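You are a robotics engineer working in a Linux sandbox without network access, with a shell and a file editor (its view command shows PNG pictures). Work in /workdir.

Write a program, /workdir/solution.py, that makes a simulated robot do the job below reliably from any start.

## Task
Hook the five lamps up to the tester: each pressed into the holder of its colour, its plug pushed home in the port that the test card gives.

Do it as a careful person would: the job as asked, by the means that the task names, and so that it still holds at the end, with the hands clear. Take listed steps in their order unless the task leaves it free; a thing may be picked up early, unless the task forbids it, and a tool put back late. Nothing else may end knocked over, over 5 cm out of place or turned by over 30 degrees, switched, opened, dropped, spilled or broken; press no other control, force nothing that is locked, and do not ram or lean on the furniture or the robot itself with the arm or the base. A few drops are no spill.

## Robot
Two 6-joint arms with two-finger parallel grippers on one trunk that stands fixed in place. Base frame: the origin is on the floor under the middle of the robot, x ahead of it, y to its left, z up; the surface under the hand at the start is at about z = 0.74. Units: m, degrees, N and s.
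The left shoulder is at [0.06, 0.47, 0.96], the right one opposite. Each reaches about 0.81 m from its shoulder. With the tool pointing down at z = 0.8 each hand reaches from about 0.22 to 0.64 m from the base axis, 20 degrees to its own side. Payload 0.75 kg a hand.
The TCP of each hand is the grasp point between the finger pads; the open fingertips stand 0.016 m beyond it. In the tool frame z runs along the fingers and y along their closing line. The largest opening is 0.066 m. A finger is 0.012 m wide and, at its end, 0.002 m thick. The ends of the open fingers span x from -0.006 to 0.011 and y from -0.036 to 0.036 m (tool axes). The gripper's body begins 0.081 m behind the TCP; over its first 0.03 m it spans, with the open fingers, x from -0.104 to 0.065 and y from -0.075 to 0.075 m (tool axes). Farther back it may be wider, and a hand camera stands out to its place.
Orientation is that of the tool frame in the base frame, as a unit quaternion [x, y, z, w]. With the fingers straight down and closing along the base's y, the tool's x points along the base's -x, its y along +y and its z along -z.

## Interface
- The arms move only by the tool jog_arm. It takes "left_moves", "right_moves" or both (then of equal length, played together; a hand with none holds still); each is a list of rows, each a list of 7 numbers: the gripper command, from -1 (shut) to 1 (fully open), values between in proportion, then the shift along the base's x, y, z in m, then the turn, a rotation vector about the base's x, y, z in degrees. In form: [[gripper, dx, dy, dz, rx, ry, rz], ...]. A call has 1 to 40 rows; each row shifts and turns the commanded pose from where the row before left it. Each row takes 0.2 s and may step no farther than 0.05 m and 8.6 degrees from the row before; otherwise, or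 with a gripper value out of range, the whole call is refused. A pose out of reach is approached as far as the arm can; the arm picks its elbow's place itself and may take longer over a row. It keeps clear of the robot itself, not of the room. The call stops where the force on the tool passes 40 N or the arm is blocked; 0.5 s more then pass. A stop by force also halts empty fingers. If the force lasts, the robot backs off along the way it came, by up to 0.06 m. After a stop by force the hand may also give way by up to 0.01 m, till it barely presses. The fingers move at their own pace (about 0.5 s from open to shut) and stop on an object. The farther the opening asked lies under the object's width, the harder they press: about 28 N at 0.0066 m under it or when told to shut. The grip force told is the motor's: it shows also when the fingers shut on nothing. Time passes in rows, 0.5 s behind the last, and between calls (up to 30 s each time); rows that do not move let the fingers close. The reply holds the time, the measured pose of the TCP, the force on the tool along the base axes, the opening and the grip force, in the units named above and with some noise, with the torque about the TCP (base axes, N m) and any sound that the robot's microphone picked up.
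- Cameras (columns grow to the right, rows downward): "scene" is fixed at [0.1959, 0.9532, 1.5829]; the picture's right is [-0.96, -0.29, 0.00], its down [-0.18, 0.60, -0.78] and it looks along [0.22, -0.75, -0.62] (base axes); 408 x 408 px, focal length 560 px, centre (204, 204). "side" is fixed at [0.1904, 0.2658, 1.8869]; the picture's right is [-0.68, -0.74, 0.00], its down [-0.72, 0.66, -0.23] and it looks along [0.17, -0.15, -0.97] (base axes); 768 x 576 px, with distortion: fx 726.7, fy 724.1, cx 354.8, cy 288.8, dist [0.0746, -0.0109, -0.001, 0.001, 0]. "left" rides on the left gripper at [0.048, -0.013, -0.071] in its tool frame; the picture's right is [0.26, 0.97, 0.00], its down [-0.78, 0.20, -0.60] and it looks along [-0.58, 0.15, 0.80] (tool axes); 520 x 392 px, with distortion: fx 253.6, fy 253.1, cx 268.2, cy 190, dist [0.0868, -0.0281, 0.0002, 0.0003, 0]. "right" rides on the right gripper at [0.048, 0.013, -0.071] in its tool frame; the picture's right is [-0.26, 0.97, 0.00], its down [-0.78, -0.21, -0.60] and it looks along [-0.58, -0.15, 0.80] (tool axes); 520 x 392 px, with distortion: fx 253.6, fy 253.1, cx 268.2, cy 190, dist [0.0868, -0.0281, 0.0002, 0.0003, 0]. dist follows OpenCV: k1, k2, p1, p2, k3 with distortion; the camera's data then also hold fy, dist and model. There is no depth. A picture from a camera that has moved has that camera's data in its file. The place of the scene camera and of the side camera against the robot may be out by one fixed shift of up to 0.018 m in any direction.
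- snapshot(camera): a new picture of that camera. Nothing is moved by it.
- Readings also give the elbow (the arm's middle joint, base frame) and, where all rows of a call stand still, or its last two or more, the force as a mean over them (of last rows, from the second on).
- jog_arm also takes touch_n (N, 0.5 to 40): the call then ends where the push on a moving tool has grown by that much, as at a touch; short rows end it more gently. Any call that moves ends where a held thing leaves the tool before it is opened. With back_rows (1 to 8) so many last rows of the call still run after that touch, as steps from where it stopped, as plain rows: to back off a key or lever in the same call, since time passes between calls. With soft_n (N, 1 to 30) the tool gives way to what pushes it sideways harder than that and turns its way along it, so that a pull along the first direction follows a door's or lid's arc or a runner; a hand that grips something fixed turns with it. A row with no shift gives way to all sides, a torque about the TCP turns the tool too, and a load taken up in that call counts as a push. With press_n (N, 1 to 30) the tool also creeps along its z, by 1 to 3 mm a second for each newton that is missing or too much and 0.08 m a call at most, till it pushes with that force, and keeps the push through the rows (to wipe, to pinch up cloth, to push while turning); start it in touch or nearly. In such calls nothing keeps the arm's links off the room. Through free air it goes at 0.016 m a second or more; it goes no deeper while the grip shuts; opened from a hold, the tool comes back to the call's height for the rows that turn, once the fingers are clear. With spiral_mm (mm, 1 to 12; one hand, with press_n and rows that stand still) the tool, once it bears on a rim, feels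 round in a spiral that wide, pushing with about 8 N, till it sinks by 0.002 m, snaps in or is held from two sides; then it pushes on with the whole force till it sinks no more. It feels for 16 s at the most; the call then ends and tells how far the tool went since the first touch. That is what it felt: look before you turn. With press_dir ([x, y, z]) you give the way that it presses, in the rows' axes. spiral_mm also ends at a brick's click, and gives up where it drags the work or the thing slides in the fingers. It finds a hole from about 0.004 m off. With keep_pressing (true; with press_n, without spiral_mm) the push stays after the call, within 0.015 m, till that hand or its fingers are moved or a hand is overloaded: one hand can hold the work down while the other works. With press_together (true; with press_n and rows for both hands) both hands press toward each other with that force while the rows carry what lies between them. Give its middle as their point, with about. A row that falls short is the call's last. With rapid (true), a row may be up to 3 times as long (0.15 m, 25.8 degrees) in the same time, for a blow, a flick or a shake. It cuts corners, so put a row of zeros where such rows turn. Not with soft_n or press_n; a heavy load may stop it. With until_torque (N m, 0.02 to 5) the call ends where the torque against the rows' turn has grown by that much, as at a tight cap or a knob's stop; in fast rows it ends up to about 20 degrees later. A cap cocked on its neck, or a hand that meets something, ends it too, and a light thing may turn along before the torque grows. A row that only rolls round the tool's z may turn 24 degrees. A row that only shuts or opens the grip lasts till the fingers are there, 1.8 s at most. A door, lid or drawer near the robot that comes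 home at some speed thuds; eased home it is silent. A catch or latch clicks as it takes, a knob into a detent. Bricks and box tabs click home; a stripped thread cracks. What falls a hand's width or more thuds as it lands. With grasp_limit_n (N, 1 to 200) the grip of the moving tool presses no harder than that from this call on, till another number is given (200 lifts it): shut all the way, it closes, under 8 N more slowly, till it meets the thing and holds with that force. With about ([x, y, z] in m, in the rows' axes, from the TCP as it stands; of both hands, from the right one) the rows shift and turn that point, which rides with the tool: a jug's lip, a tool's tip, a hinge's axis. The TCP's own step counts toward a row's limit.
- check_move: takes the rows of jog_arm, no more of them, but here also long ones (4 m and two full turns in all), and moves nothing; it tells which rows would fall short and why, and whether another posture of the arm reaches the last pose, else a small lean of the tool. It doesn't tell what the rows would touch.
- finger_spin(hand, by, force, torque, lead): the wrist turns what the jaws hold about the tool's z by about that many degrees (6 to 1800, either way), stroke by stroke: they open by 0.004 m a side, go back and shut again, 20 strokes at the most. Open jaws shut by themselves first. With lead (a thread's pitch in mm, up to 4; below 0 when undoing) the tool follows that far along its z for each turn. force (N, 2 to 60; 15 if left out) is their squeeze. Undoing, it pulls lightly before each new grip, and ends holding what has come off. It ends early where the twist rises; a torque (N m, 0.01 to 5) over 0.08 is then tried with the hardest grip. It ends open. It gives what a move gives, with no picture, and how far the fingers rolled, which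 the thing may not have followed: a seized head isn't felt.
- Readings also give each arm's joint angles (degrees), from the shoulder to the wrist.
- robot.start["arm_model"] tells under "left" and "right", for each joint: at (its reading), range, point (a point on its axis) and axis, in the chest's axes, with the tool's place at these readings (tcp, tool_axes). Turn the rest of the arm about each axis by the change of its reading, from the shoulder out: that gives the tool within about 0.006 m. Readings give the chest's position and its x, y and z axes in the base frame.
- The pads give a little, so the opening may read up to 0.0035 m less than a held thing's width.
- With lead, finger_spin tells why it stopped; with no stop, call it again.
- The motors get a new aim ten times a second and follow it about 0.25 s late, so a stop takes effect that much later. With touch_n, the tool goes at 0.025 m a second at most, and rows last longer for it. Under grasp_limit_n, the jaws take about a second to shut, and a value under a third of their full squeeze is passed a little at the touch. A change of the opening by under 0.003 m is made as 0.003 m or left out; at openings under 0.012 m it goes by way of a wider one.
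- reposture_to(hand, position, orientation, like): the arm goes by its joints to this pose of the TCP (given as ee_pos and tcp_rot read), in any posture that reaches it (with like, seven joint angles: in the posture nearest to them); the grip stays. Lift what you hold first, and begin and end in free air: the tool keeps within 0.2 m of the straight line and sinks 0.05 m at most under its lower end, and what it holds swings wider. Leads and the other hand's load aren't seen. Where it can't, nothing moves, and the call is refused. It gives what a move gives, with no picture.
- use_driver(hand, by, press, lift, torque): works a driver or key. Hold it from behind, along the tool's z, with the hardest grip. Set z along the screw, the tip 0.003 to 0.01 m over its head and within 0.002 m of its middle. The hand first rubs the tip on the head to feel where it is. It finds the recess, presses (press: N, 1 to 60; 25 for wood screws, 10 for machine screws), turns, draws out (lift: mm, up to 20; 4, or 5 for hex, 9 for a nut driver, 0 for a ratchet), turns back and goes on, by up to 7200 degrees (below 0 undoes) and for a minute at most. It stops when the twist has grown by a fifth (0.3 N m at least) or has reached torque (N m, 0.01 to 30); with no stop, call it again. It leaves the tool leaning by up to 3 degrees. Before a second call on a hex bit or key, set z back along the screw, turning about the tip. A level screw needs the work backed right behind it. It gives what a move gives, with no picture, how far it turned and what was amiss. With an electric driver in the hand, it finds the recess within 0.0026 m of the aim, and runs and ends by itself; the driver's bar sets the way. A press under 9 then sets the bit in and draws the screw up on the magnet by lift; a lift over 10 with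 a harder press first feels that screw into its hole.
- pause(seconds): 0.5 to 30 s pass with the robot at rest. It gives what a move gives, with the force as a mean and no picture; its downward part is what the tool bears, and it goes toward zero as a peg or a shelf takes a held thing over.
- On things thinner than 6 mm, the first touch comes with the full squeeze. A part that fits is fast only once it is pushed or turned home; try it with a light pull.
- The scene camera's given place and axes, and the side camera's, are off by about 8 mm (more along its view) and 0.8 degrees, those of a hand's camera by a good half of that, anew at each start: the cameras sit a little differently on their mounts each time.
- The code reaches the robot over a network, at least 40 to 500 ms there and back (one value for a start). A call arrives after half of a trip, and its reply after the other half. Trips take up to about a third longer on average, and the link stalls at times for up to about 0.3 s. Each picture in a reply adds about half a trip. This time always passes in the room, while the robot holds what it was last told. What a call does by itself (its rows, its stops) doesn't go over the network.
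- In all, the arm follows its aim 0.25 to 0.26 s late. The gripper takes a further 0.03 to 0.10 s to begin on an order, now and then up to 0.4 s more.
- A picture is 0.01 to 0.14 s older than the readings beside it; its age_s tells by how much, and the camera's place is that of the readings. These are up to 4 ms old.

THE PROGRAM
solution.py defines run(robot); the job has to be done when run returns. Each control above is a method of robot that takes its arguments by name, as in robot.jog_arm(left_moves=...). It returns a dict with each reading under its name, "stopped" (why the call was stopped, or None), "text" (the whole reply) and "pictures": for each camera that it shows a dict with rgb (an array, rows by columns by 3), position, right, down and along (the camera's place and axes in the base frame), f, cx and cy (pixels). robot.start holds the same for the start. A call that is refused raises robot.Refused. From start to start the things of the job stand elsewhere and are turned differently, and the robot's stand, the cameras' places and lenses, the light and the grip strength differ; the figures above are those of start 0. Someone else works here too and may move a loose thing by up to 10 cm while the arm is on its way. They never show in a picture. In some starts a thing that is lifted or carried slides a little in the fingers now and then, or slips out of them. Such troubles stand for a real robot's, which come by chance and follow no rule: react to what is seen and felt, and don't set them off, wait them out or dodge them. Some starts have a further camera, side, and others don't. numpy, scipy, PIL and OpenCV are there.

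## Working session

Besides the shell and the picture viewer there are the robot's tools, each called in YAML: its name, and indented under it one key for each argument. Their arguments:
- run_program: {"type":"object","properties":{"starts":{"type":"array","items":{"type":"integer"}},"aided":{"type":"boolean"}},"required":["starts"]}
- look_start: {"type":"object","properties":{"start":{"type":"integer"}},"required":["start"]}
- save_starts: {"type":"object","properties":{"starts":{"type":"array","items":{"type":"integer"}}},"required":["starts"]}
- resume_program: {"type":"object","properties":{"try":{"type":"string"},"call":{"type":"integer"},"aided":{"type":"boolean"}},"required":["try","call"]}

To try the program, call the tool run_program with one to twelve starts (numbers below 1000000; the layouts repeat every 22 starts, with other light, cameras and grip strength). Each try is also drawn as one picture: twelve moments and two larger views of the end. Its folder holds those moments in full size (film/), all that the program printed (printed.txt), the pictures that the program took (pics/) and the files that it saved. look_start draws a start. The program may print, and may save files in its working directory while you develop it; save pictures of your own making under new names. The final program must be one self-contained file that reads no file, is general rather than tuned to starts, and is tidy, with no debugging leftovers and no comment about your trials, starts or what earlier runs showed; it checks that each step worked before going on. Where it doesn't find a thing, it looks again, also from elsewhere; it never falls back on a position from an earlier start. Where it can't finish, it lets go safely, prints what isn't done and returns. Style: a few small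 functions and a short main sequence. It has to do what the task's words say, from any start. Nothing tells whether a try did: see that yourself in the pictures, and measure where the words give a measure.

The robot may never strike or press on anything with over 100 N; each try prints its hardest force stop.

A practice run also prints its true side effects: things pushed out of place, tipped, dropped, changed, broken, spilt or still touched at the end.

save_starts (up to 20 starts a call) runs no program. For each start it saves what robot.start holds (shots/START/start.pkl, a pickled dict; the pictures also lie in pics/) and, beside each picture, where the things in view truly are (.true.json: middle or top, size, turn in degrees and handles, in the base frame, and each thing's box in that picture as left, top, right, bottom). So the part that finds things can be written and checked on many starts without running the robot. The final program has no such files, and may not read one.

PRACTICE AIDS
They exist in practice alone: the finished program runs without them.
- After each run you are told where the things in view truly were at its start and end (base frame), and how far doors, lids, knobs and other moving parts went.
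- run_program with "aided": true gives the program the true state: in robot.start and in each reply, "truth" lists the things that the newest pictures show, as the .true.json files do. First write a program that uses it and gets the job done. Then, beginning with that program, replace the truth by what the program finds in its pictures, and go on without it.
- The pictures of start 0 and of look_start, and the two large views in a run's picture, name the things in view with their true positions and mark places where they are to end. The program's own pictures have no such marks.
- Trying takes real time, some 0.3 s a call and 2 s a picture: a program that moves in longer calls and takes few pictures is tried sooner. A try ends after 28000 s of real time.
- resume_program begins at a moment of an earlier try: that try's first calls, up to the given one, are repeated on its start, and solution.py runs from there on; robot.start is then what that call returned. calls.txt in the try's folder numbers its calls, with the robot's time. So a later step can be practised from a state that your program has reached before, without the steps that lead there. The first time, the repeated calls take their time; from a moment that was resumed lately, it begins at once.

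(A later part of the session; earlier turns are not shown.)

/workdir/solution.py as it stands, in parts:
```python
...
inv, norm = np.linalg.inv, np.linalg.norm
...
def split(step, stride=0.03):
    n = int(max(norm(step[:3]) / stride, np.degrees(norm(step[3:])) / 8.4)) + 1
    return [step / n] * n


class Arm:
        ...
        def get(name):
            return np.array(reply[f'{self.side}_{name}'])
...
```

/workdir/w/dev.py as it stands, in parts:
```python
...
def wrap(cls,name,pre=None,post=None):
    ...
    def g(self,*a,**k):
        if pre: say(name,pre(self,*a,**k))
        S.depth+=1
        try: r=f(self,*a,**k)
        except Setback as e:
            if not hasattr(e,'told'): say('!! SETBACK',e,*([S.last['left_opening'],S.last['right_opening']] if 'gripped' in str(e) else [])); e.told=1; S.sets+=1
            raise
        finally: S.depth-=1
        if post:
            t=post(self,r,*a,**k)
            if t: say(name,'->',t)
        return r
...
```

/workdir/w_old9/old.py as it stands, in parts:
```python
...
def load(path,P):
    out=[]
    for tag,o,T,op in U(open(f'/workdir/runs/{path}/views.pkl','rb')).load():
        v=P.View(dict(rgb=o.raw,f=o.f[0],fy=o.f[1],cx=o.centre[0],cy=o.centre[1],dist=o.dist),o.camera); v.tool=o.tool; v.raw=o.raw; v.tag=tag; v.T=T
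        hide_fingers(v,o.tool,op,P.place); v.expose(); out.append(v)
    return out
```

run_program:
  starts: [331,333,334,335,337,338,339,341,342,347,349,350]
  aided: true

```text
start 331: the program ran to its end; ended at 2047 s after 798 calls; force stops 3, the hardest at 40 N; side effects: none; picture: runs/062_start331/film.png
truly, at the start (base frame, m): orange lamp lead middle [0.413, 0.131, 0.747]; orange plate lamp middle [0.553, 0.13, 0.774], turned -112.0 degrees; orange lamp plug middle [0.321, 0.006, 0.746], turned -113.0 degrees; red lamp lead middle [0.402, -0.268, 0.747]; red plate lamp middle [0.553, -0.299, 0.774], turned -93.0 degrees; red lamp plug middle [0.335, -0.144, 0.746], turned -99.0 degrees; white lamp lead middle [0.437, 0.286, 0.747]; white plate lamp middle [0.594, 0.232, 0.774], turned -112.0 degrees; white lamp plug middle [0.3, 0.252, 0.746], turned 41.0 degrees; blue lamp lead middle [0.385, -0.339, 0.747]; blue plate lamp middle [0.551, -0.354, 0.774], turned -93.0 degrees; blue lamp plug middle [0.275, -0.251, 0.746], turned 120.0 degrees; green lamp lead middle [0.422, 0.215, 0.747]; green plate lamp middle [0.573, 0.181, 0.774], turned -112.0 degrees; green lamp plug middle [0.31, 0.129, 0.746], turned -104.0 degrees; lamp tester middle [0.496, -0.068, 0.768], turned -86.0 degrees
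truly, at the end (base frame, m): orange lamp lead middle [0.414, 0.123, 0.745]; orange plate lamp middle [0.522, 0.085, 0.75], turned 136.0 degrees; orange lamp plug middle [0.324, 0.005, 0.746], turned 153.0 degrees; red lamp lead middle [0.381, -0.034, 0.766]; red plate lamp middle [0.494, -0.021, 0.807], turned -64.0 degrees; red lamp plug middle [0.424, 0.024, 0.766], turned -92.0 degrees; white lamp lead middle [0.421, -0.096, 0.786]; white plate lamp middle [0.496, -0.069, 0.807], turned -167.0 degrees; white lamp plug middle [0.432, -0.167, 0.766], turned -86.0 degrees; blue lamp lead middle [0.38, -0.091, 0.767]; blue plate lamp middle [0.498, -0.117, 0.807], turned -81.0 degrees; blue lamp plug middle [0.425, -0.024, 0.766], turned 93.0 degrees; green lamp lead middle [0.408, -0.116, 0.775]; green plate lamp middle [0.5, -0.165, 0.807], turned -142.0 degrees; green lamp plug middle [0.43, -0.119, 0.766], turned 92.0 degrees; lamp rack middle [0.57, 0.184, 0.751], turned -113.0 degrees
truly, parts that move: brown kit mailer right inner wall turns from 90 (shut) to 0 (open) degrees: 0 at the start, 0 to 0 on the way, 0 at the end

start 333: the program ran to its end; ended at 2585 s after 1001 calls; force stops 4, the hardest at 40 N; side effects: none; picture: runs/062_start333/film.png
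truly, at the start (base frame, m): orange lamp lead middle [0.401, 0.196, 0.747]; orange plate lamp middle [0.527, 0.258, 0.774], turned -85.0 degrees; orange lamp plug middle [0.374, 0.044, 0.746], turned -87.0 degrees; red lamp lead middle [0.394, -0.197, 0.747]; red plate lamp middle [0.543, -0.242, 0.774], turned -98.0 degrees; red lamp plug middle [0.339, -0.068, 0.746], turned -105.0 degrees; white lamp lead middle [0.353, 0.346, 0.747]; white plate lamp middle [0.517, 0.368, 0.774], turned -85.0 degrees; white lamp plug middle [0.246, 0.254, 0.746], turned 67.0 degrees; blue lamp lead middle [0.372, -0.267, 0.747]; blue plate lamp middle [0.535, -0.297, 0.774], turned -98.0 degrees; blue lamp plug middle [0.27, -0.169, 0.746], turned 115.0 degrees; green lamp lead middle [0.372, 0.275, 0.747]; green plate lamp middle [0.522, 0.313, 0.774], turned -85.0 degrees; green lamp plug middle [0.31, 0.149, 0.746], turned -78.0 degrees; lamp rack middle [0.522, 0.313, 0.751], turned -85.0 degrees
truly, at the end (base frame, m): orange lamp lead middle [0.384, -0.013, 0.781]; orange plate lamp middle [0.477, 0.09, 0.807], turned -101.0 degrees; orange lamp plug middle [0.384, -0.085, 0.746], turned 169.0 degrees; red lamp lead middle [0.39, 0.068, 0.793]; red plate lamp middle [0.469, 0.043, 0.807], turned -154.0 degrees; red lamp plug middle [0.41, 0.102, 0.766], turned 77.0 degrees; white lamp lead middle [0.35, -0.028, 0.785]; white plate lamp middle [0.46, -0.005, 0.807], turned -102.0 degrees; white lamp plug middle [0.376, -0.087, 0.767], turned 179.0 degrees; blue lamp lead middle [0.367, -0.002, 0.797]; blue plate lamp middle [0.452, -0.052, 0.807], turned -76.0 degrees; blue lamp plug middle [0.401, 0.055, 0.766], turned -105.0 degrees; green lamp lead middle [0.356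, -0.008, 0.778]; green plate lamp middle [0.444, -0.099, 0.807], turned -129.0 degrees; green lamp plug middle [0.384, -0.04, 0.766], turned -94.0 degrees; fixings packet middle [0.335, 0.47, 0.75], turned -4.0 degrees

start 334: the program ran to its end; ended at 1455 s after 655 calls; force stops 0; side effects: none; picture: runs/062_start334/film.png
truly, at the start (base frame, m): orange lamp lead middle [0.391, 0.066, 0.747]; orange plate lamp middle [0.511, 0.139, 0.774], turned -80.0 degrees; orange lamp plug middle [0.378, -0.088, 0.746], turned -82.0 degrees; red lamp lead middle [0.317, -0.296, 0.747]; red plate lamp middle [0.461, -0.352, 0.774], turned -102.0 degrees; red lamp plug middle [0.271, -0.163, 0.746], turned -109.0 degrees; white lamp lead middle [0.329, 0.211, 0.747]; white plate lamp middle [0.492, 0.247, 0.774], turned -80.0 degrees; white lamp plug middle [0.231, 0.11, 0.746], turned 72.0 degrees; blue lamp lead middle [0.289, -0.364, 0.747]; blue plate lamp middle [0.45, -0.406, 0.774], turned -102.0 degrees; blue lamp plug middle [0.195, -0.259, 0.746], turned 111.0 degrees; green lamp lead middle [0.355, 0.142, 0.747]; green plate lamp middle [0.501, 0.193, 0.774], turned -80.0 degrees; green lamp plug middle [0.305, 0.011, 0.746], turned -72.0 degrees; lamp rack middle [0.456, -0.379, 0.751], turned -102.0 degrees
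truly, at the end (base frame, m): orange lamp lead middle [0.451, -0.087, 0.789]; orange plate lamp middle [0.491, -0.057, 0.807], turned -85.0 degrees; orange lamp plug middle [0.428, -0.157, 0.766], turned -87.0 degrees; red lamp lead middle [0.386, -0.063, 0.766]; red plate lamp middle [0.494, -0.105, 0.807], turned -77.0 degrees; red lamp plug middle [0.423, -0.061, 0.766], turned -83.0 degrees; white lamp lead middle [0.394, -0.178, 0.761]; white plate lamp middle [0.497, -0.153, 0.807], turned -88.0 degrees; white lamp plug middle [0.434, -0.253, 0.766], turned -85.0 degrees; blue lamp lead middle [0.382, -0.158, 0.766]; blue plate lamp middle [0.5, -0.201, 0.807], turned -110.0 degrees; blue lamp plug middle [0.426, -0.109, 0.766], turned -157.0 degrees; green lamp lead middle [0.4, -0.218, 0.764]; green plate lamp middle [0.503, -0.249, 0.807], turned -102.0 degrees; green lamp plug middle [0.429, -0.205, 0.766], turned -90.0 degrees; brown kit mailer right outer wall middle [0.315, 0.477, 0.741], turned to 0.0 degrees (shut 90.0, open 0.0)
truly, parts that move: brown kit mailer right outer wall turns from 90 (shut) to 0 (open) degrees: 0 at the start, 0 to 0 on the way, 0 at the end

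start 335: the program ran to its end; ended at 1640 s after 615 calls; force stops 0; side effects: none; picture: runs/062_start335/film.png
truly, at the start (base frame, m): orange lamp lead middle [0.348, 0.126, 0.747]; orange plate lamp middle [0.479, 0.174, 0.774], turned -91.0 degrees; orange lamp plug middle [0.305, -0.023, 0.746], turned -93.0 degrees; red lamp lead middle [0.318, -0.203, 0.747]; red plate lamp middle [0.472, -0.214, 0.774], turned -85.0 degrees; red lamp plug middle [0.235, -0.089, 0.746], turned -92.0 degrees; white lamp lead middle [0.316, 0.28, 0.747]; white plate lamp middle [0.482, 0.284, 0.774], turned -91.0 degrees; white lamp plug middle [0.2, 0.2, 0.746], turned 61.0 degrees; blue lamp lead middle [0.311, -0.276, 0.747]; blue plate lamp middle [0.477, -0.269, 0.774], turned -85.0 degrees; blue lamp plug middle [0.19, -0.203, 0.746], turned 128.0 degrees; green lamp lead middle [0.327, 0.208, 0.747]; green plate lamp middle [0.481, 0.229, 0.774], turned -91.0 degrees; green lamp plug middle [0.252, 0.089, 0.746], turned -84.0 degrees; lamp tester middle [0.427, -0.018, 0.768], turned -96.0 degrees
truly, at the end (base frame, m): orange lamp lead middle [0.437, 0.083, 0.793]; orange plate lamp middle [0.438, 0.077, 0.807], turned -25.0 degrees; orange lamp plug middle [0.425, 0.21, 0.746], turned -141.0 degrees; red lamp lead middle [0.335, 0.031, 0.764]; red plate lamp middle [0.433, 0.03, 0.807], turned -71.0 degrees; red lamp plug middle [0.369, 0.085, 0.766], turned -97.0 degrees; white lamp lead middle [0.318, -0.022, 0.767]; white plate lamp middle [0.427, -0.018, 0.807], turned -108.0 degrees; white lamp plug middle [0.348, -0.106, 0.766], turned -94.0 degrees; blue lamp lead middle [0.308, -0.023, 0.766]; blue plate lamp middle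 [0.422, -0.066, 0.807], turned -90.0 degrees; blue lamp plug middle [0.364, 0.037, 0.766], turned -107.0 degrees; green lamp lead middle [0.323, -0.082, 0.771]; green plate lamp middle [0.416, -0.114, 0.807], turned -133.0 degrees; green lamp plug middle [0.353, -0.058, 0.766], turned -93.0 degrees; lamp rack middle [0.479, 0.237, 0.751], turned -91.0 degrees

start 337: the program ran to its end; ended at 2319 s after 1001 calls; force stops 2, the hardest at 40 N; side effects: lamp green is still touched; picture: runs/062_start337/film.png
truly, at the start (base frame, m): orange lamp lead middle [0.352, 0.174, 0.747]; orange plate lamp middle [0.471, 0.25, 0.774], turned -79.0 degrees; orange lamp plug middle [0.342, 0.02, 0.746], turned -80.0 degrees; red lamp lead middle [0.319, -0.159, 0.747]; red plate lamp middle [0.473, -0.179, 0.774], turned -88.0 degrees; red lamp plug middle [0.243, -0.041, 0.746], turned -95.0 degrees; white lamp lead middle [0.288, 0.318, 0.747]; white plate lamp middle [0.45, 0.358, 0.774], turned -79.0 degrees; blue lamp lead middle [0.308, -0.231, 0.747]; blue plate lamp middle [0.475, -0.234, 0.774], turned -88.0 degrees; blue lamp plug middle [0.192, -0.152, 0.746], turned 125.0 degrees; green lamp lead middle [0.315, 0.25, 0.747]; green plate lamp middle [0.46, 0.304, 0.774], turned -79.0 degrees; green lamp plug middle [0.267, 0.118, 0.746], turned -71.0 degrees; lamp tester middle [0.5, 0.035, 0.768], turned -90.0 degrees; lamp rack middle [0.474, -0.206, 0.751], turned -88.0 degrees
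truly, at the end (base frame, m): orange lamp lead middle [0.418, 0.042, 0.768]; orange plate lamp middle [0.496, 0.132, 0.807], turned -92.0 degrees; orange lamp plug middle [0.438, 0.029, 0.766], turned -77.0 degrees; red lamp lead middle [0.446, 0.056, 0.773]; red plate lamp middle [0.502, 0.084, 0.807], turned 27.0 degrees; red lamp plug middle [0.427, 0.124, 0.766], turned 96.0 degrees; white lamp lead middle [0.444, -0.054, 0.774]; white plate lamp middle [0.507, 0.037, 0.81], turned -49.0 degrees; white lamp plug middle [0.448, -0.067, 0.767], turned 86.0 degrees; blue lamp lead middle [0.399, -0.003, 0.765]; blue plate lamp middle [0.512, -0.011, 0.807], turned -59.0 degrees; blue lamp plug middle [0.433, 0.077, 0.766], turned -87.0 degrees; green lamp lead middle [0.418, -0.106, 0.79]; green plate lamp middle [0.469, 0.01, 0.86], turned -22.0 degrees; green lamp plug middle [0.327, -0.077, 0.746], turned -111.0 degrees; lamp tester middle [0.507, 0.037, 0.768], turned -84.0 degrees

start 338: the program ran to its end; ended at 1211 s after 512 calls; force stops 0; side effects: none; picture: runs/062_start338/film.png
truly, at the start (base frame, m): orange lamp lead middle [0.379, 0.059, 0.747]; orange plate lamp middle [0.515, 0.093, 0.774], turned -98.0 degrees; orange lamp plug middle [0.32, -0.083, 0.746], turned -99.0 degrees; red lamp lead middle [0.353, -0.275, 0.747]; red plate lamp middle [0.505, -0.306, 0.774], turned -92.0 degrees; red lamp plug middle [0.286, -0.151, 0.746], turned -99.0 degrees; white lamp lead middle [0.364, 0.217, 0.747]; white plate lamp middle [0.53, 0.202, 0.774], turned -98.0 degrees; white lamp plug middle [0.24, 0.15, 0.746], turned 55.0 degrees; blue lamp lead middle [0.337, -0.346, 0.747]; blue plate lamp middle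 [0.502, -0.361, 0.774], turned -92.0 degrees; blue lamp plug middle [0.226, -0.258, 0.746], turned 121.0 degrees; green lamp lead middle [0.368, 0.143, 0.747]; green plate lamp middle [0.522, 0.147, 0.774], turned -98.0 degrees; green lamp plug middle [0.28, 0.033, 0.746], turned -90.0 degrees; lamp rack middle [0.523, 0.147, 0.751], turned -98.0 degrees
truly, at the end (base frame, m): orange lamp lead middle [0.388, -0.01, 0.779]; orange plate lamp middle [0.476, -0.014, 0.807], turned -113.0 degrees; orange lamp plug middle [0.401, -0.105, 0.766], turned 86.0 degrees; red lamp lead middle [0.36, -0.052, 0.762]; red plate lamp middle [0.472, -0.061, 0.807], turned -83.0 degrees; red lamp plug middle [0.407, -0.009, 0.766], turned -99.0 degrees; white lamp lead middle [0.362, -0.124, 0.772]; white plate lamp middle [0.469, -0.109, 0.807], turned -123.0 degrees; white lamp plug middle [0.394, -0.2, 0.766], turned 86.0 degrees; blue lamp lead middle [0.382, -0.137, 0.781]; blue plate lamp middle [0.466, -0.157, 0.807], turned -65.0 degrees; blue lamp plug middle [0.403, -0.056, 0.766], turned 142.0 degrees; green lamp lead middle [0.409, -0.181, 0.79]; green plate lamp middle [0.462, -0.205, 0.807], turned -130.0 degrees; green lamp plug middle [0.398, -0.152, 0.766], turned -45.0 degrees; brown kit mailer right front ear middle [0.273, 0.535, 0.741], turned to -0.0 degrees (shut 90.0, open 0.0)
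truly, parts that move: brown kit mailer right front ear turns from 90 (shut) to 0 (open) degrees: -0 at the start, -0 to -0 on the way, -0 at the end

start 339: the program ran to its end; ended at 1491 s after 628 calls; force stops 0; side effects: none; picture: runs/062_start339/film.png
truly, at the start (base frame, m): orange lamp lead middle [0.454, 0.171, 0.747]; orange plate lamp middle [0.593, 0.188, 0.774], turned -104.0 degrees; orange lamp plug middle [0.379, 0.036, 0.746], turned -106.0 degrees; red lamp lead middle [0.384, -0.252, 0.747]; red plate lamp middle [0.537, -0.276, 0.774], turned -90.0 degrees; red lamp plug middle [0.312, -0.132, 0.746], turned -97.0 degrees; white lamp lead middle [0.458, 0.328, 0.747]; white plate lamp middle [0.621, 0.295, 0.774], turned -104.0 degrees; white lamp plug middle [0.327, 0.276, 0.746], turned 48.0 degrees; blue lamp lead middle [0.371, -0.324, 0.747]; blue plate lamp middle [0.538, -0.331, 0.774], turned -90.0 degrees; blue lamp plug middle [0.257, -0.242, 0.746], turned 123.0 degrees; green lamp lead middle [0.453, 0.255, 0.747]; green plate lamp middle [0.607, 0.241, 0.774], turned -104.0 degrees; green lamp plug middle [0.353, 0.156, 0.746], turned -97.0 degrees; brown kit mailer middle [0.365, 0.74, 0.741], turned -90.0 degrees
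truly, at the end (base frame, m): orange lamp lead middle [0.442, 0.027, 0.763]; orange plate lamp middle [0.563, 0.033, 0.807], turned -80.0 degrees; orange lamp plug middle [0.47, -0.039, 0.766], turned 70.0 degrees; red lamp lead middle [0.441, -0.001, 0.774]; red plate lamp middle [0.549, -0.013, 0.807], turned -65.0 degrees; red lamp plug middle [0.497, 0.053, 0.766], turned 74.0 degrees; white lamp lead middle [0.426, -0.038, 0.771]; white plate lamp middle [0.536, -0.059, 0.807], turned -142.0 degrees; white lamp plug middle [0.443, -0.131, 0.766], turned 5.0 degrees; blue lamp lead middle [0.421, -0.045, 0.768]; blue plate lamp middle [0.522, -0.105, 0.807], turned -83.0 degrees; blue lamp plug middle [0.482, 0.007, 0.766], turned 74.0 degrees; green lamp lead middle [0.435, 0.034, 0.755]; green plate lamp middle [0.531, 0.094, 0.75], turned -79.0 degrees; green lamp plug middle [0.435, -0.106, 0.746], turned 55.0 degrees; lamp rack middle [0.602, 0.241, 0.751], turned -109.0 degrees
truly, parts that move: brown kit mailer right inner wall turns from 90 (shut) to 0 (open) degrees: 0 at the start, 0 to 0 on the way, 0 at the end

start 341: the program ran to its end; ended at 1734 s after 606 calls; force stops 1, the hardest at 40 N; side effects: none; picture: runs/062_start341/film.png
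truly, at the start (base frame, m): orange lamp lead middle [0.372, 0.081, 0.747]; orange plate lamp middle [0.506, 0.122, 0.774], turned -94.0 degrees; orange lamp plug middle [0.322, -0.065, 0.746], turned -96.0 degrees; red lamp lead middle [0.325, -0.298, 0.747]; red plate lamp middle [0.479, -0.279, 0.774], turned -74.0 degrees; red lamp plug middle [0.223, -0.202, 0.746], turned -81.0 degrees; white lamp lead middle [0.348, 0.236, 0.747]; white plate lamp middle [0.514, 0.232, 0.774], turned -94.0 degrees; white lamp plug middle [0.228, 0.162, 0.746], turned 58.0 degrees; blue lamp lead middle [0.332, -0.371, 0.747]; blue plate lamp middle [0.494, -0.332, 0.774], turned -74.0 degrees; blue lamp plug middle [0.2, -0.323, 0.746], turned 139.0 degrees; green lamp lead middle [0.356, 0.164, 0.747]; green plate lamp middle [0.51, 0.177, 0.774], turned -94.0 degrees; green lamp plug middle [0.275, 0.048, 0.746], turned -87.0 degrees; lamp tester middle [0.471, -0.095, 0.768], turned -82.0 degrees
truly, at the end (base frame, m): orange lamp lead middle [0.349, -0.028, 0.766]; orange plate lamp middle [0.46, 0.0, 0.807], turned -106.0 degrees; orange lamp plug middle [0.404, -0.104, 0.766], turned -79.0 degrees; red lamp lead middle [0.377, -0.074, 0.772]; red plate lamp middle [0.466, -0.047, 0.807], turned -48.0 degrees; red lamp plug middle [0.392, -0.009, 0.766], turned 104.0 degrees; white lamp lead middle [0.369, -0.138, 0.768]; white plate lamp middle [0.472, -0.095, 0.807], turned -139.0 degrees; white lamp plug middle [0.416, -0.199, 0.766], turned 98.0 degrees; blue lamp lead middle [0.419, -0.148, 0.791]; blue plate lamp middle [0.478, -0.143, 0.807], turned -35.0 degrees; blue lamp plug middle [0.398, -0.056, 0.766], turned 172.0 degrees; green lamp lead middle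 [0.428, -0.204, 0.781]; green plate lamp middle [0.484, -0.19, 0.807], turned 95.0 degrees; green lamp plug middle [0.41, -0.151, 0.766], turned 97.0 degrees; brown kit mailer right outer wall middle [0.315, 0.528, 0.741], turned to 0.0 degrees (shut 90.0, open 0.0)
truly, parts that move: brown kit mailer right outer wall turns from 90 (shut) to 0 (open) degrees: 0 at the start, 0 to 0 on the way, 0 at the end

start 342: the program ran to its end; ended at 1624 s after 653 calls; force stops 0; side effects: none; picture: runs/062_start342/film.png
truly, at the start (base frame, m): orange lamp lead middle [0.438, 0.05, 0.747]; orange plate lamp middle [0.578, 0.063, 0.774], turned -106.0 degrees; orange lamp plug middle [0.359, -0.083, 0.746], turned -108.0 degrees; red lamp lead middle [0.505, -0.309, 0.747]; red plate lamp middle [0.647, -0.369, 0.774], turned -104.0 degrees; red lamp plug middle [0.463, -0.175, 0.746], turned -111.0 degrees; white lamp lead middle [0.447, 0.207, 0.747]; white plate lamp middle [0.608, 0.169, 0.774], turned -106.0 degrees; white lamp plug middle [0.314, 0.159, 0.746], turned 46.0 degrees; blue lamp lead middle [0.475, -0.376, 0.747]; blue plate lamp middle [0.634, -0.423, 0.774], turned -104.0 degrees; blue lamp plug middle [0.384, -0.268, 0.746], turned 109.0 degrees; green lamp lead middle [0.439, 0.134, 0.747]; green plate lamp middle [0.593, 0.116, 0.774], turned -106.0 degrees; green lamp plug middle [0.337, 0.038, 0.746], turned -98.0 degrees; fixings packet middle [0.385, 0.32, 0.75], turned -4.0 degrees
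truly, at the end (base frame, m): orange lamp lead middle [0.475, -0.095, 0.778]; orange plate lamp middle [0.56, -0.066, 0.807], turned -123.0 degrees; orange lamp plug middle [0.503, -0.17, 0.766], turned -146.0 degrees; red lamp lead middle [0.449, -0.123, 0.764]; red plate lamp middle [0.565, -0.114, 0.807], turned -90.0 degrees; red lamp plug middle [0.491, -0.075, 0.766], turned 133.0 degrees; white lamp lead middle [0.467, -0.198, 0.767]; white plate lamp middle [0.571, -0.162, 0.807], turned -127.0 degrees; white lamp plug middle [0.514, -0.265, 0.766], turned -82.0 degrees; blue lamp lead middle [0.478, -0.213, 0.767]; blue plate lamp middle [0.577, -0.209, 0.807], turned -31.0 degrees; blue lamp plug middle [0.496, -0.122, 0.766], turned 102.0 degrees; green lamp lead middle [0.463, -0.232, 0.773]; green plate lamp middle [0.582, -0.257, 0.807], turned -89.0 degrees; green lamp plug middle [0.509, -0.217, 0.766], turned -86.0 degrees; brown kit mailer right front ear middle [0.323, 0.485, 0.741], turned to -0.0 degrees (shut 90.0, open 0.0)
truly, parts that move: brown kit mailer right front ear turns from 90 (shut) to 0 (open) degrees: -0 at the start, -0 to -0 on the way, -0 at the end; brown kit mailer right outer wall turns from 90 (shut) to 0 (open) degrees: 0 at the start, 0 to 0 on the way, 0 at the end; brown kit mailer front wall turns from 90 (shut) to 0 (open) degrees: 0 at the start, 0 to 0 on the way, 0 at the end

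start 347: the program ran to its end; ended at 1720 s after 682 calls; force stops 0; side effects: none; picture: runs/062_start347/film.png
truly, at the start (base frame, m): orange lamp lead middle [0.353, 0.231, 0.747]; orange plate lamp middle [0.476, 0.3, 0.774], turned -82.0 degrees; orange lamp plug middle [0.334, 0.078, 0.746], turned -84.0 degrees; red lamp lead middle [0.327, -0.127, 0.747]; red plate lamp middle [0.476, -0.169, 0.774], turned -96.0 degrees; red lamp plug middle [0.269, 0.001, 0.746], turned -103.0 degrees; white lamp lead middle [0.298, 0.379, 0.747]; white plate lamp middle [0.462, 0.409, 0.774], turned -82.0 degrees; white lamp plug middle [0.196, 0.282, 0.746], turned 70.0 degrees; blue lamp lead middle [0.306, -0.197, 0.747]; blue plate lamp middle [0.47, -0.224, 0.774], turned -96.0 degrees; blue lamp plug middle [0.202, -0.102, 0.746], turned 117.0 degrees; green lamp lead middle [0.321, 0.309, 0.747]; green plate lamp middle [0.469, 0.354, 0.774], turned -82.0 degrees; green lamp plug middle [0.265, 0.18, 0.746], turned -75.0 degrees; lamp tester middle [0.487, 0.051, 0.768], turned -81.0 degrees
truly, at the end (base frame, m): orange lamp lead middle [0.361, 0.107, 0.765]; orange plate lamp middle [0.471, 0.145, 0.807], turned -82.0 degrees; orange lamp plug middle [0.418, 0.039, 0.766], turned 99.0 degrees; red lamp lead middle [0.342, 0.016, 0.763]; red plate lamp middle [0.479, 0.098, 0.807], turned -69.0 degrees; red lamp plug middle [0.192, -0.039, 0.747], turned 141.0 degrees; white lamp lead middle [0.398, -0.031, 0.769]; white plate lamp middle [0.487, 0.05, 0.807], turned -65.0 degrees; white lamp plug middle [0.435, -0.056, 0.766], turned 103.0 degrees; blue lamp lead middle [0.401, -0.013, 0.773]; blue plate lamp middle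 [0.494, 0.003, 0.807], turned -26.0 degrees; blue lamp plug middle [0.411, 0.086, 0.766], turned 100.0 degrees; green lamp lead middle [0.378, -0.026, 0.777]; green plate lamp middle [0.502, -0.044, 0.807], turned -87.0 degrees; green lamp plug middle [0.427, -0.008, 0.766], turned 100.0 degrees; fixings packet middle [0.285, 0.52, 0.75], turned -4.0 degrees

start 349: the program ran to its end; ended at 1348 s after 578 calls; force stops 1, the hardest at 50 N; side effects: none; picture: runs/062_start349/film.png
truly, at the start (base frame, m): orange lamp lead middle [0.378, 0.118, 0.747]; orange plate lamp middle [0.514, 0.154, 0.774], turned -97.0 degrees; orange lamp plug middle [0.322, -0.025, 0.746], turned -98.0 degrees; red lamp lead middle [0.383, -0.247, 0.747]; red plate lamp middle [0.536, -0.272, 0.774], turned -90.0 degrees; red lamp plug middle [0.311, -0.126, 0.746], turned -97.0 degrees; white lamp lead middle [0.361, 0.275, 0.747]; white plate lamp middle [0.527, 0.264, 0.774], turned -97.0 degrees; white lamp plug middle [0.238, 0.206, 0.746], turned 56.0 degrees; blue lamp lead middle [0.37, -0.319, 0.747]; blue plate lamp middle [0.536, -0.327, 0.774], turned -90.0 degrees; blue lamp plug middle [0.256, -0.236, 0.746], turned 123.0 degrees; green lamp lead middle [0.366, 0.202, 0.747]; green plate lamp middle [0.52, 0.209, 0.774], turned -97.0 degrees; green lamp plug middle [0.28, 0.09, 0.746], turned -89.0 degrees; lamp rack middle [0.52, 0.209, 0.751], turned -97.0 degrees
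truly, at the end (base frame, m): orange lamp lead middle [0.408, 0.061, 0.768]; orange plate lamp middle [0.524, 0.053, 0.807], turned -118.0 degrees; orange lamp plug middle [0.437, -0.027, 0.766], turned -93.0 degrees; red lamp lead middle [0.402, 0.017, 0.768]; red plate lamp middle [0.514, 0.006, 0.807], turned -61.0 degrees; red lamp plug middle [0.457, 0.067, 0.766], turned -126.0 degrees; white lamp lead middle [0.394, -0.032, 0.768]; white plate lamp middle [0.505, -0.041, 0.807], turned -123.0 degrees; white lamp plug middle [0.417, -0.119, 0.766], turned -117.0 degrees; blue lamp lead middle [0.419, -0.073, 0.771]; blue plate lamp middle [0.495, -0.088, 0.807], turned -16.0 degrees; blue lamp plug middle [0.447, 0.02, 0.766], turned -104.0 degrees; green lamp lead middle [0.407, -0.041, 0.775]; green plate lamp middle [0.485, -0.135, 0.807], turned -122.0 degrees; green lamp plug middle [0.428, -0.074, 0.766], turned -83.0 degrees; brown kit mailer right inner wall middle [0.365, 0.508, 0.741], turned to 0.0 degrees (shut 90.0, open 0.0)
truly, parts that move: brown kit mailer right inner wall turns from 90 (shut) to 0 (open) degrees: 0 at the start, 0 to 0 on the way, 0 at the end

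start 350: the program ran to its end; ended at 1168 s after 501 calls; force stops 0; side effects: none; picture: runs/062_start350/film.png
truly, at the start (base frame, m): orange lamp lead middle [0.378, 0.036, 0.747]; orange plate lamp middle [0.492, 0.118, 0.774], turned -75.0 degrees; orange lamp plug middle [0.378, -0.119, 0.746], turned -77.0 degrees; red lamp lead middle [0.382, -0.332, 0.747]; red plate lamp middle [0.524, -0.392, 0.774], turned -104.0 degrees; red lamp plug middle [0.34, -0.197, 0.746], turned -111.0 degrees; white lamp lead middle [0.305, 0.175, 0.747]; white plate lamp middle [0.464, 0.225, 0.774], turned -75.0 degrees; white lamp plug middle [0.216, 0.066, 0.746], turned 77.0 degrees; blue lamp lead middle [0.352, -0.399, 0.747]; blue plate lamp middle [0.511, -0.446, 0.774], turned -104.0 degrees; blue lamp plug middle [0.261, -0.291, 0.746], turned 109.0 degrees; green lamp lead middle [0.336, 0.109, 0.747]; green plate lamp middle [0.478, 0.171, 0.774], turned -75.0 degrees; green lamp plug middle [0.297, -0.026, 0.746], turned -68.0 degrees; lamp rack middle [0.478, 0.171, 0.751], turned -75.0 degrees
truly, at the end (base frame, m): orange lamp lead middle [0.416, -0.061, 0.775]; orange plate lamp middle [0.494, -0.047, 0.807], turned -91.0 degrees; orange lamp plug middle [0.429, -0.148, 0.767], turned 97.0 degrees; red lamp lead middle [0.421, -0.106, 0.771]; red plate lamp middle [0.497, -0.095, 0.807], turned -174.0 degrees; red lamp plug middle [0.426, -0.051, 0.766], turned 177.0 degrees; white lamp lead middle [0.39, -0.179, 0.759]; white plate lamp middle [0.5, -0.143, 0.807], turned -93.0 degrees; white lamp plug middle [0.435, -0.243, 0.766], turned 93.0 degrees; blue lamp lead middle [0.383, -0.161, 0.769]; blue plate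 lamp middle [0.502, -0.191, 0.807], turned -83.0 degrees; blue lamp plug middle [0.428, -0.099, 0.766], turned -147.0 degrees; green lamp lead middle [0.391, -0.205, 0.769]; green plate lamp middle [0.505, -0.239, 0.807], turned -98.0 degrees; green lamp plug middle [0.434, -0.195, 0.766], turned -93.0 degrees; brown kit mailer right outer wall middle [0.315, 0.477, 0.741], turned to 0.0 degrees (shut 90.0, open 0.0)
truly, parts that move: brown kit mailer right outer wall turns from 90 (shut) to 0 (open) degrees: 0 at the start, 0 to 0 on the way, 0 at the end
```

```bash
cd /workdir && cp w/good_051.py solution.py && for d in runs/062_*; do echo "## $d"; grep -E "DROPPED|SETBACK|NOT FOUND|ABORT|Error|push FAIL|fish_out ->|All five|Not done|heard: pop" $d/log.txt | grep -v "SETBACK dropped" | sed 's/^ *\([0-9]*\) *[0-9]* */\1 /; s/\(push [A-Z]*\).*/\1/; s/!! SETBACK/!/; s/ rel .*//; s/ the / /g' | cut -c1-60 | tr '\n' '|'; echo; done
```

```text
## runs/062_start331
70 DROPPED red plug|70 ! red plug slipped out of fingers|224 DROPPED orange lamp|230 ! orange lamp is not where it was|232 ! no hand can get at orange lamp|234 ! no hand can get at orange lamp|244 ! fingers did not get round orange plug|245 fish_out -> None(327,-5,728 h-125 e-23)|321 find -> NOT FOUND true [0.521, 0.085, 0.75] tilt 90|366 DROPPED blue plug|366 ! blue plug slipped out of fingers|447 push FAIL|596 ! orange lamp does not show from near by|601 ! orange lamp is not where it was|603 ! no hand can get at orange lamp|605 ! no hand can get at orange lamp|614 ! right arm was stopped|615 fish_out -> None(332,-1,726 h-125 e-9)|682 ! orange lamp is not where it was|684 ! no hand can get at orange lamp|686 ! no hand can get at orange lamp|688 ! no hand can get at orange lamp|696 ! no hand can get at orange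 lamp|698 ! no hand can get at orange lamp|700 ! no hand can get at orange lamp|702 ! no hand can get at orange lamp|711 ! right arm was stopped|712 fish_out -> None(334,1,723 h-124 e-18)|782 ! orange lamp does not show from near by|792 ! left arm was stopped|796 ! no hand can get at orange lamp|798 ! no hand can get at orange lamp|798 ABORT|
## runs/062_start333
105 DROPPED red lamp|260 push FAIL|285 ! white plug is not where it was|294 ! white plug was not gripped 0.0 0.0358|300 ! white plug is not where it was|305 ! white plug is not where it was|309 ! white plug is not where it was|314 ! white plug is not where it was|319 ! white plug is not where it was|333 DROPPED white plug|333 ! white plug slipped out of fingers|390 DROPPED blue plug|390 ! blue plug slipped out of fingers|397 ! blue plug is not where it was|545 ! left arm was stopped|546 ! left arm was stopped|548 ! left arm was stopped|603 ! white plug is not where it was|614 ! white plug is not where it was|629 ! white plug was not gripped 0.0659 0.0026|650 > heard: pop|711 ! white plug did not go into its socket|860 find -> NOT FOUND true [0.384, -0.085, 0.746] tilt 90|953 find -> NOT FOUND true [0.384, -0.085, 0.746] tilt 90|1001 ABORT|
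## runs/062_start334
248 push FAIL|292 DROPPED orange plug|292 ! orange plug slipped out of fingers|377 DROPPED red plug|377 ! red plug slipped out of fingers|391 ! right arm was stopped|391 ! red plug slipped out of fingers|419 ! other hand does not see tester|426 push FAIL|458 push FAIL|505 DROPPED blue lamp|516 ! right arm was stopped|655 PRINT All five lamps are hooked up.|
## runs/062_start335
40 DROPPED orange lamp|40 ! orange lamp slipped out of fingers|56 ! orange lamp does not show from near by|61 ! orange lamp is not where it was|67 ! orange lamp is not where it was|91 fish_out -> (305,67,748 h-90 e-0)(360,140,748 h42 e3)|95 ! orange lamp is not where it was|105 ! orange lamp is not where it was|110 ! orange lamp is not where it was|115 ! orange lamp is not where it was|165 DROPPED red plug|165 ! red plug slipped out of fingers|252 push FAIL|545 ! orange plug is not where it was|549 ! orange plug is not where it was|554 ! orange plug is not where it was|558 ! orange plug is not where it was|562 ! orange plug is not where it was|566 ! orange plug is not where it was|570 ! orange plug is not where it was|575 ! orange plug is not where it was|585 ! orange plug is not where it was|591 ! orange plug is not where it was|595 ! orange plug is not where it was|599 ! orange plug is not where it was|603 ! orange plug is not where it was|607 ! orange plug is not where it was|611 ! orange plug is not where it was|615 ! orange plug is not where it was|615 ABORT|
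## runs/062_start337
34 DROPPED red lamp|65 ! right arm was stopped|65 ! red lamp slipped out of fingers|111 DROPPED red plug|196 DROPPED orange plug|196 ! orange plug slipped out of fingers|320 ! white lamp did not go into its socket|400 push FAIL|426 push FAIL|448 push FAIL|476 push FAIL|499 push FAIL|529 push FAIL|552 push FAIL|581 push FAIL|602 > heard: pop|622 > heard: pop|669 > heard: pop|671 push FAIL|703 push FAIL|731 push FAIL|762 push FAIL|793 push FAIL|825 push FAIL|858 push FAIL|885 push FAIL|922 push FAIL|1001 ABORT|
## runs/062_start338
280 DROPPED white lamp|378 DROPPED white plug|460 DROPPED blue plug|460 ! blue plug slipped out of fingers|512 PRINT All five lamps are hooked up.|
## runs/062_start339
33 DROPPED orange lamp|63 ! orange lamp is not where it was|225 DROPPED red plug|225 ! red plug slipped out of fingers|320 DROPPED blue plug|320 ! blue plug slipped out of fingers|362 push FAIL|394 ! green lamp is not where it was|401 ! no hand can get at green lamp|405 ! no hand can get at green lamp|413 ! no hand can get at green lamp|413 ! no hand can get at green lamp|421 ! no hand can get at green lamp|425 ! no hand can get at green lamp|429 ! no hand can get at green lamp|573 ! no hand can get at green lamp|582 ! no hand can get at green lamp|586 ! no hand can get at green lamp|596 ! no hand can get at green lamp|596 ! no hand can get at green lamp|598 ! no hand can get at green lamp|602 ! no hand can get at green lamp|610 ! no hand can get at green lamp|615 ! no hand can get at green lamp|620 ! no hand can get at green lamp|624 ! no hand can get at green lamp|628 ! no hand can get at green lamp|628 ! no hand can get at green lamp|628 ABORT|
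## runs/062_start341
34 DROPPED green lamp|34 ! green lamp slipped out of fingers|38 ! no hand can get at green lamp|46 ! left arm was stopped|49 ! no hand can get at green lamp|71 fish_out -> (329,20,757 h-90 e-0)(318,-135,748 h-43 e-1)|99 ! green lamp was not gripped 0.066 0.0|251 DROPPED orange plug|251 ! orange plug slipped out of fingers|394 push FAIL|426 ! fingers did not get round white plug|435 ! fingers did not get round white plug|457 DROPPED white plug|469 ! white plug was not gripped 0.066 0.0|606 PRINT All five lamps are hooked up.|
## runs/062_start342
82 ! other hand cannot reach tester|90 push FAIL|103 ! other hand cannot reach tester|129 DROPPED blue lamp|129 ! blue lamp slipped out of fingers|208 ! blue lamp did not go into its socket|296 DROPPED blue plug|296 ! blue plug slipped out of fingers|418 DROPPED white plug|418 ! white plug slipped out of fingers|653 PRINT All five lamps are hooked up.|
## runs/062_start347
177 DROPPED blue lamp|344 DROPPED red plug|344 ! red plug slipped out of fingers|384 ! no hand can get at red plug|402 ! no hand can get at red plug|408 ! no hand can get at red plug|414 ! no hand can get at red plug|420 ! no hand can get at red plug|438 ! no hand can get at red plug|444 ! no hand can get at red plug|479 push FAIL|512 DROPPED green plug|512 ! green plug slipped out of fingers|519 ! green plug is not where it was|611 ! no hand can get at red plug|614 ! no hand can get at red plug|619 ! no hand can get at red plug|625 ! no hand can get at red plug|631 ! no hand can get at red plug|634 ! no hand can get at red plug|639 ! no hand can get at red plug|645 ! no hand can get at red plug|655 ! no hand can get at red plug|661 ! no hand can get at red plug|667 ! no hand can get at red plug|673 ! no hand can get at red plug|679 ! no hand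 can get at red plug|682 ! no hand can get at red plug|682 ABORT|
## runs/062_start349
122 > heard: pop|122 push FAIL|156 DROPPED red plug|156 ! red plug slipped out of fingers|208 DROPPED blue lamp|208 ! blue lamp slipped out of fingers|317 push FAIL|412 DROPPED green plug|412 ! green plug slipped out of fingers|525 ! white plug was not gripped 0.0269 0.0|578 PRINT All five lamps are hooked up.|
## runs/062_start350
31 DROPPED red lamp|31 ! red lamp slipped out of fingers|273 DROPPED green plug|273 ! green plug slipped out of fingers|287 ! green plug was not gripped 0.0356 0.0|450 DROPPED blue plug|450 ! blue plug slipped out of fingers|501 PRINT All five lamps are hooked up.|
```

```bash
cd /workdir && cmp solution.py w/good_051.py; cat > w/trk.py <<'EOF'
from off import *
run=sys.argv[1]
for name in sys.argv[2:]:
    last=None; out=[]
    for f in sorted(glob.glob(f'/workdir/runs/{run}/looks/*.pkl')):
        c,k=name.split(); t=pickle.load(open(f,'rb'))['truth'].get(c+(' plate lamp' if k=='lamp' else ' lamp plug'))
        if t and (last is None or norm(np.array(t['centre'])-last)>0.008): last=np.array(t['centre']); out.append(f"#{int(f[-7:-4])}:"+','.join(f'{v*1000:.0f}' for v in last))
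    print(name,' '.join(out))
EOF
cd w; python3 trk.py 062_start339 'green lamp' 'green plug'; cd ..; grep -E "mount ==|look|laid|DROP" runs/062_start339/log.txt | awk '/look/{n=$3} !/look/{print n, $0}' | sed 's/  */ /g; s/mount ===========//' | cut -c1-50 | head -20 | tr '\n' '|'; echo; echo; grep -v "fit " runs/062_start331/log.txt | awk '$1>=234 && $1<=245' | cut -c1-150; echo; grep -v "fit " runs/062_start335/log.txt | awk '$1>=545 && $1<=554' | grep -v PRINT| cut -c1-150
```

```text
green lamp #1:607,241,774 #15:337,90,826 #16:347,-11,751 #21:484,-18,834 #22:561,28,815 #23:568,44,806 #24:475,5,816 #25:563,35,823 #26:566,48,808 #30:536,98,751
green plug #1:353,156,746 #15:342,148,746 #16:341,158,746 #21:416,-118,746 #22:427,-115,746 #50:435,-103,746
#8 20 61  orange lamp|#10 33 99 DROPPED orange lamp|#20 80 258 laid (317,-186,746 h-141 e0)|#29 125 350  orange plug|#36 166 435  red lamp|#38 180 474 laid (291,48,746 h167 e0)|#41 201 508  red plug|#46 225 579 DROPPED red plug|#53 266 666  blue lamp|#55 280 701 laid (290,27,746 h146 e0)|#58 302 738  blue plug|#61 320 785 DROPPED blue plug|#72 391 933  green lamp|#82 413 987  green lamp|#90 429 1029  white lamp|#92 442 1070 laid (281,-17,746 h169 e0)|#107 515 1201  white plug|#119 573 1341  green lamp|#130 596 1394  green lamp|#139 615 1454  green lamp|

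 234   576   #49 look left [444.  91. 917.] [ 50.  31.  75. -17.  62.  56.]
 234   576  find -> (544,92,752 h46 e7) true [0.521, 0.085, 0.75] tilt 90
 234   576  plan -> left cost 14.13 angle 195 skew 26 rolls 80,-180 goal (-130,210,-44 h50 e0)
 234   576   !! SETBACK no hand can get at the orange lamp
 234   576  PRINT no hand can get at the orange lamp; trying again
 234   576  recover 
 234   576 fish_out 
 234   576  find orange plug
 237   592   #50 look right [241. -21. 928.] [ 73.  26.  79. -11.  73.  76.]
 237   592  find -> (311,-13,738 h-130 e7) true [0.324, 0.004, 0.746] tilt 90
 239   598   #51 look right [311.  -2. 846.] [62. 36. 77. -1. 58. 12.]
 239   598  approach -> right cost 0.76 angle 195 skew 0 rolls -180,-180 goal (-130,-210,-49 h-50 e0)
 241   604   land -> off [-1.6 -0.8 1.3 0.6 -0.8 -0.5] z786 w6.0 k1.1 (-60.5 4N) (3.9 3N) (1.3 4N)
 242   604   #52 look right [324.  -1. 784.] [61. 41. 84. -3. 41. 10.]
 244   611   land -> off [-0.1 -1.8 -10.4 1.2 -0.9 -0.1] z749 w1.8 k17.9 (-35.3 4N) (-10.4 13N) (-10.4 12N)
 244   611   !! SETBACK the fingers did not get round the orange plug
 244   611  PRINT the fingers did not get round the orange plug
 244   611  recover 
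 245   612 fish_out -> None(327,-5,728 h-125 e-23)
 245   612 mount =========== orange lamp
 245   612  find orange lamp

 545  1298   #121 look left [445. 172. 851.] [ 44.  44.  64. -15.  87. 139.]
 545  1298   !! SETBACK the orange plug is not where it was
 545  1298  recover 
 545  1298  find orange plug
 547  1307   #122 look left [366. 225. 924.] [ 42.   8. 107.  -7.  59.  46.]
 547  1307  find -> (431,225,737 h122 e4) true [0.425, 0.21, 0.746] tilt 90
 547  1307  plan -> left cost 3.37 angle 20 skew -13 rolls 0,0 goal (-56,0,-29 h0 e0)
 549  1319   #123 look left [455. 175. 836.] [ 42.  53.  52. -12.  97. 151.]
 549  1319   !! SETBACK the orange plug is not where it was
 549  1319  recover 
 550  1326  find orange plug
 552  1331   #124 look left [358. 221. 930.] [ 43.   7. 107.  -7.  61.  46.]
 552  1331  find -> (431,225,738 h122 e3) true [0.425, 0.21, 0.746] tilt 90
 552  1331  plan -> left cost 4.25 angle 20 skew -13 rolls 0,0 goal (-56,0,-29 h0 e0)
 554  1342   #125 look left [453. 175. 842.] [ 42.  52.  53. -12.  97. 151.]
 554  1342   !! SETBACK the orange plug is not where it was
 554  1342  recover 
 554  1342  find orange plug
```

```bash
cd /workdir; ls; ls w | head -100; cmp solution.py w/good_051.py && echo same; wc -l w/p*.py
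```

```text
pics
runs
shots
solution.py
start0
w
w_old10
w_old11
w_old12
w_old13
w_old14
w_old5
w_old6
w_old7
w_old8
w_old9
__pycache__
build.py
cands.pkl
cands2.pkl
core.py
core_old.py
dev.py
dev_old.py
devsol.py
discs.pkl
dl.sh
drop.py
drop2.py
e1.py
e2.py
e3.py
e4.py
ed.py
fishtest.py
fit0.py
front.npy
good_051.py
gt.pkl
held.pkl
held.py
hull.pkl
kin.py
layouts.py
lg.py
lint.py
lk.py
log.txt
loose.pkl
ls.py
lz.py
m1.png
m19.png
m2.png
m3.png
m41.png
masks.pkl
mont.py
mounts.pkl
multi.pkl
o1.txt
o2.txt
off.py
old.py
p1_see.py
p2_card.py
p3_arm.py
p4_job.py
rows.pkl
shape.py
t10.py
t11.py
t12.py
t13.py
t14.py
t15.py
t16.py
t17.py
t18.py
t19.py
t2.py
t20.py
t21.py
t22.py
t23.py
t24.py
t25.py
t26.py
t27.py
t28.py
t29.py
t3.py
t30.py
t31.py
t32.py
t33.py
t34.py
t35.py
t36.py
t37.py
t38.py
t39.py
t4.py
t40.py
t41.py
t42.py
t43.py
t44.py
t45.py
t46.py
t47.py
t48.py
t49.py
t5.py
t50.py
t51.py
same
  500 w/p1_see.py
   73 w/p2_card.py
  188 w/p3_arm.py
  712 w/p4_job.py
 1473 total
```

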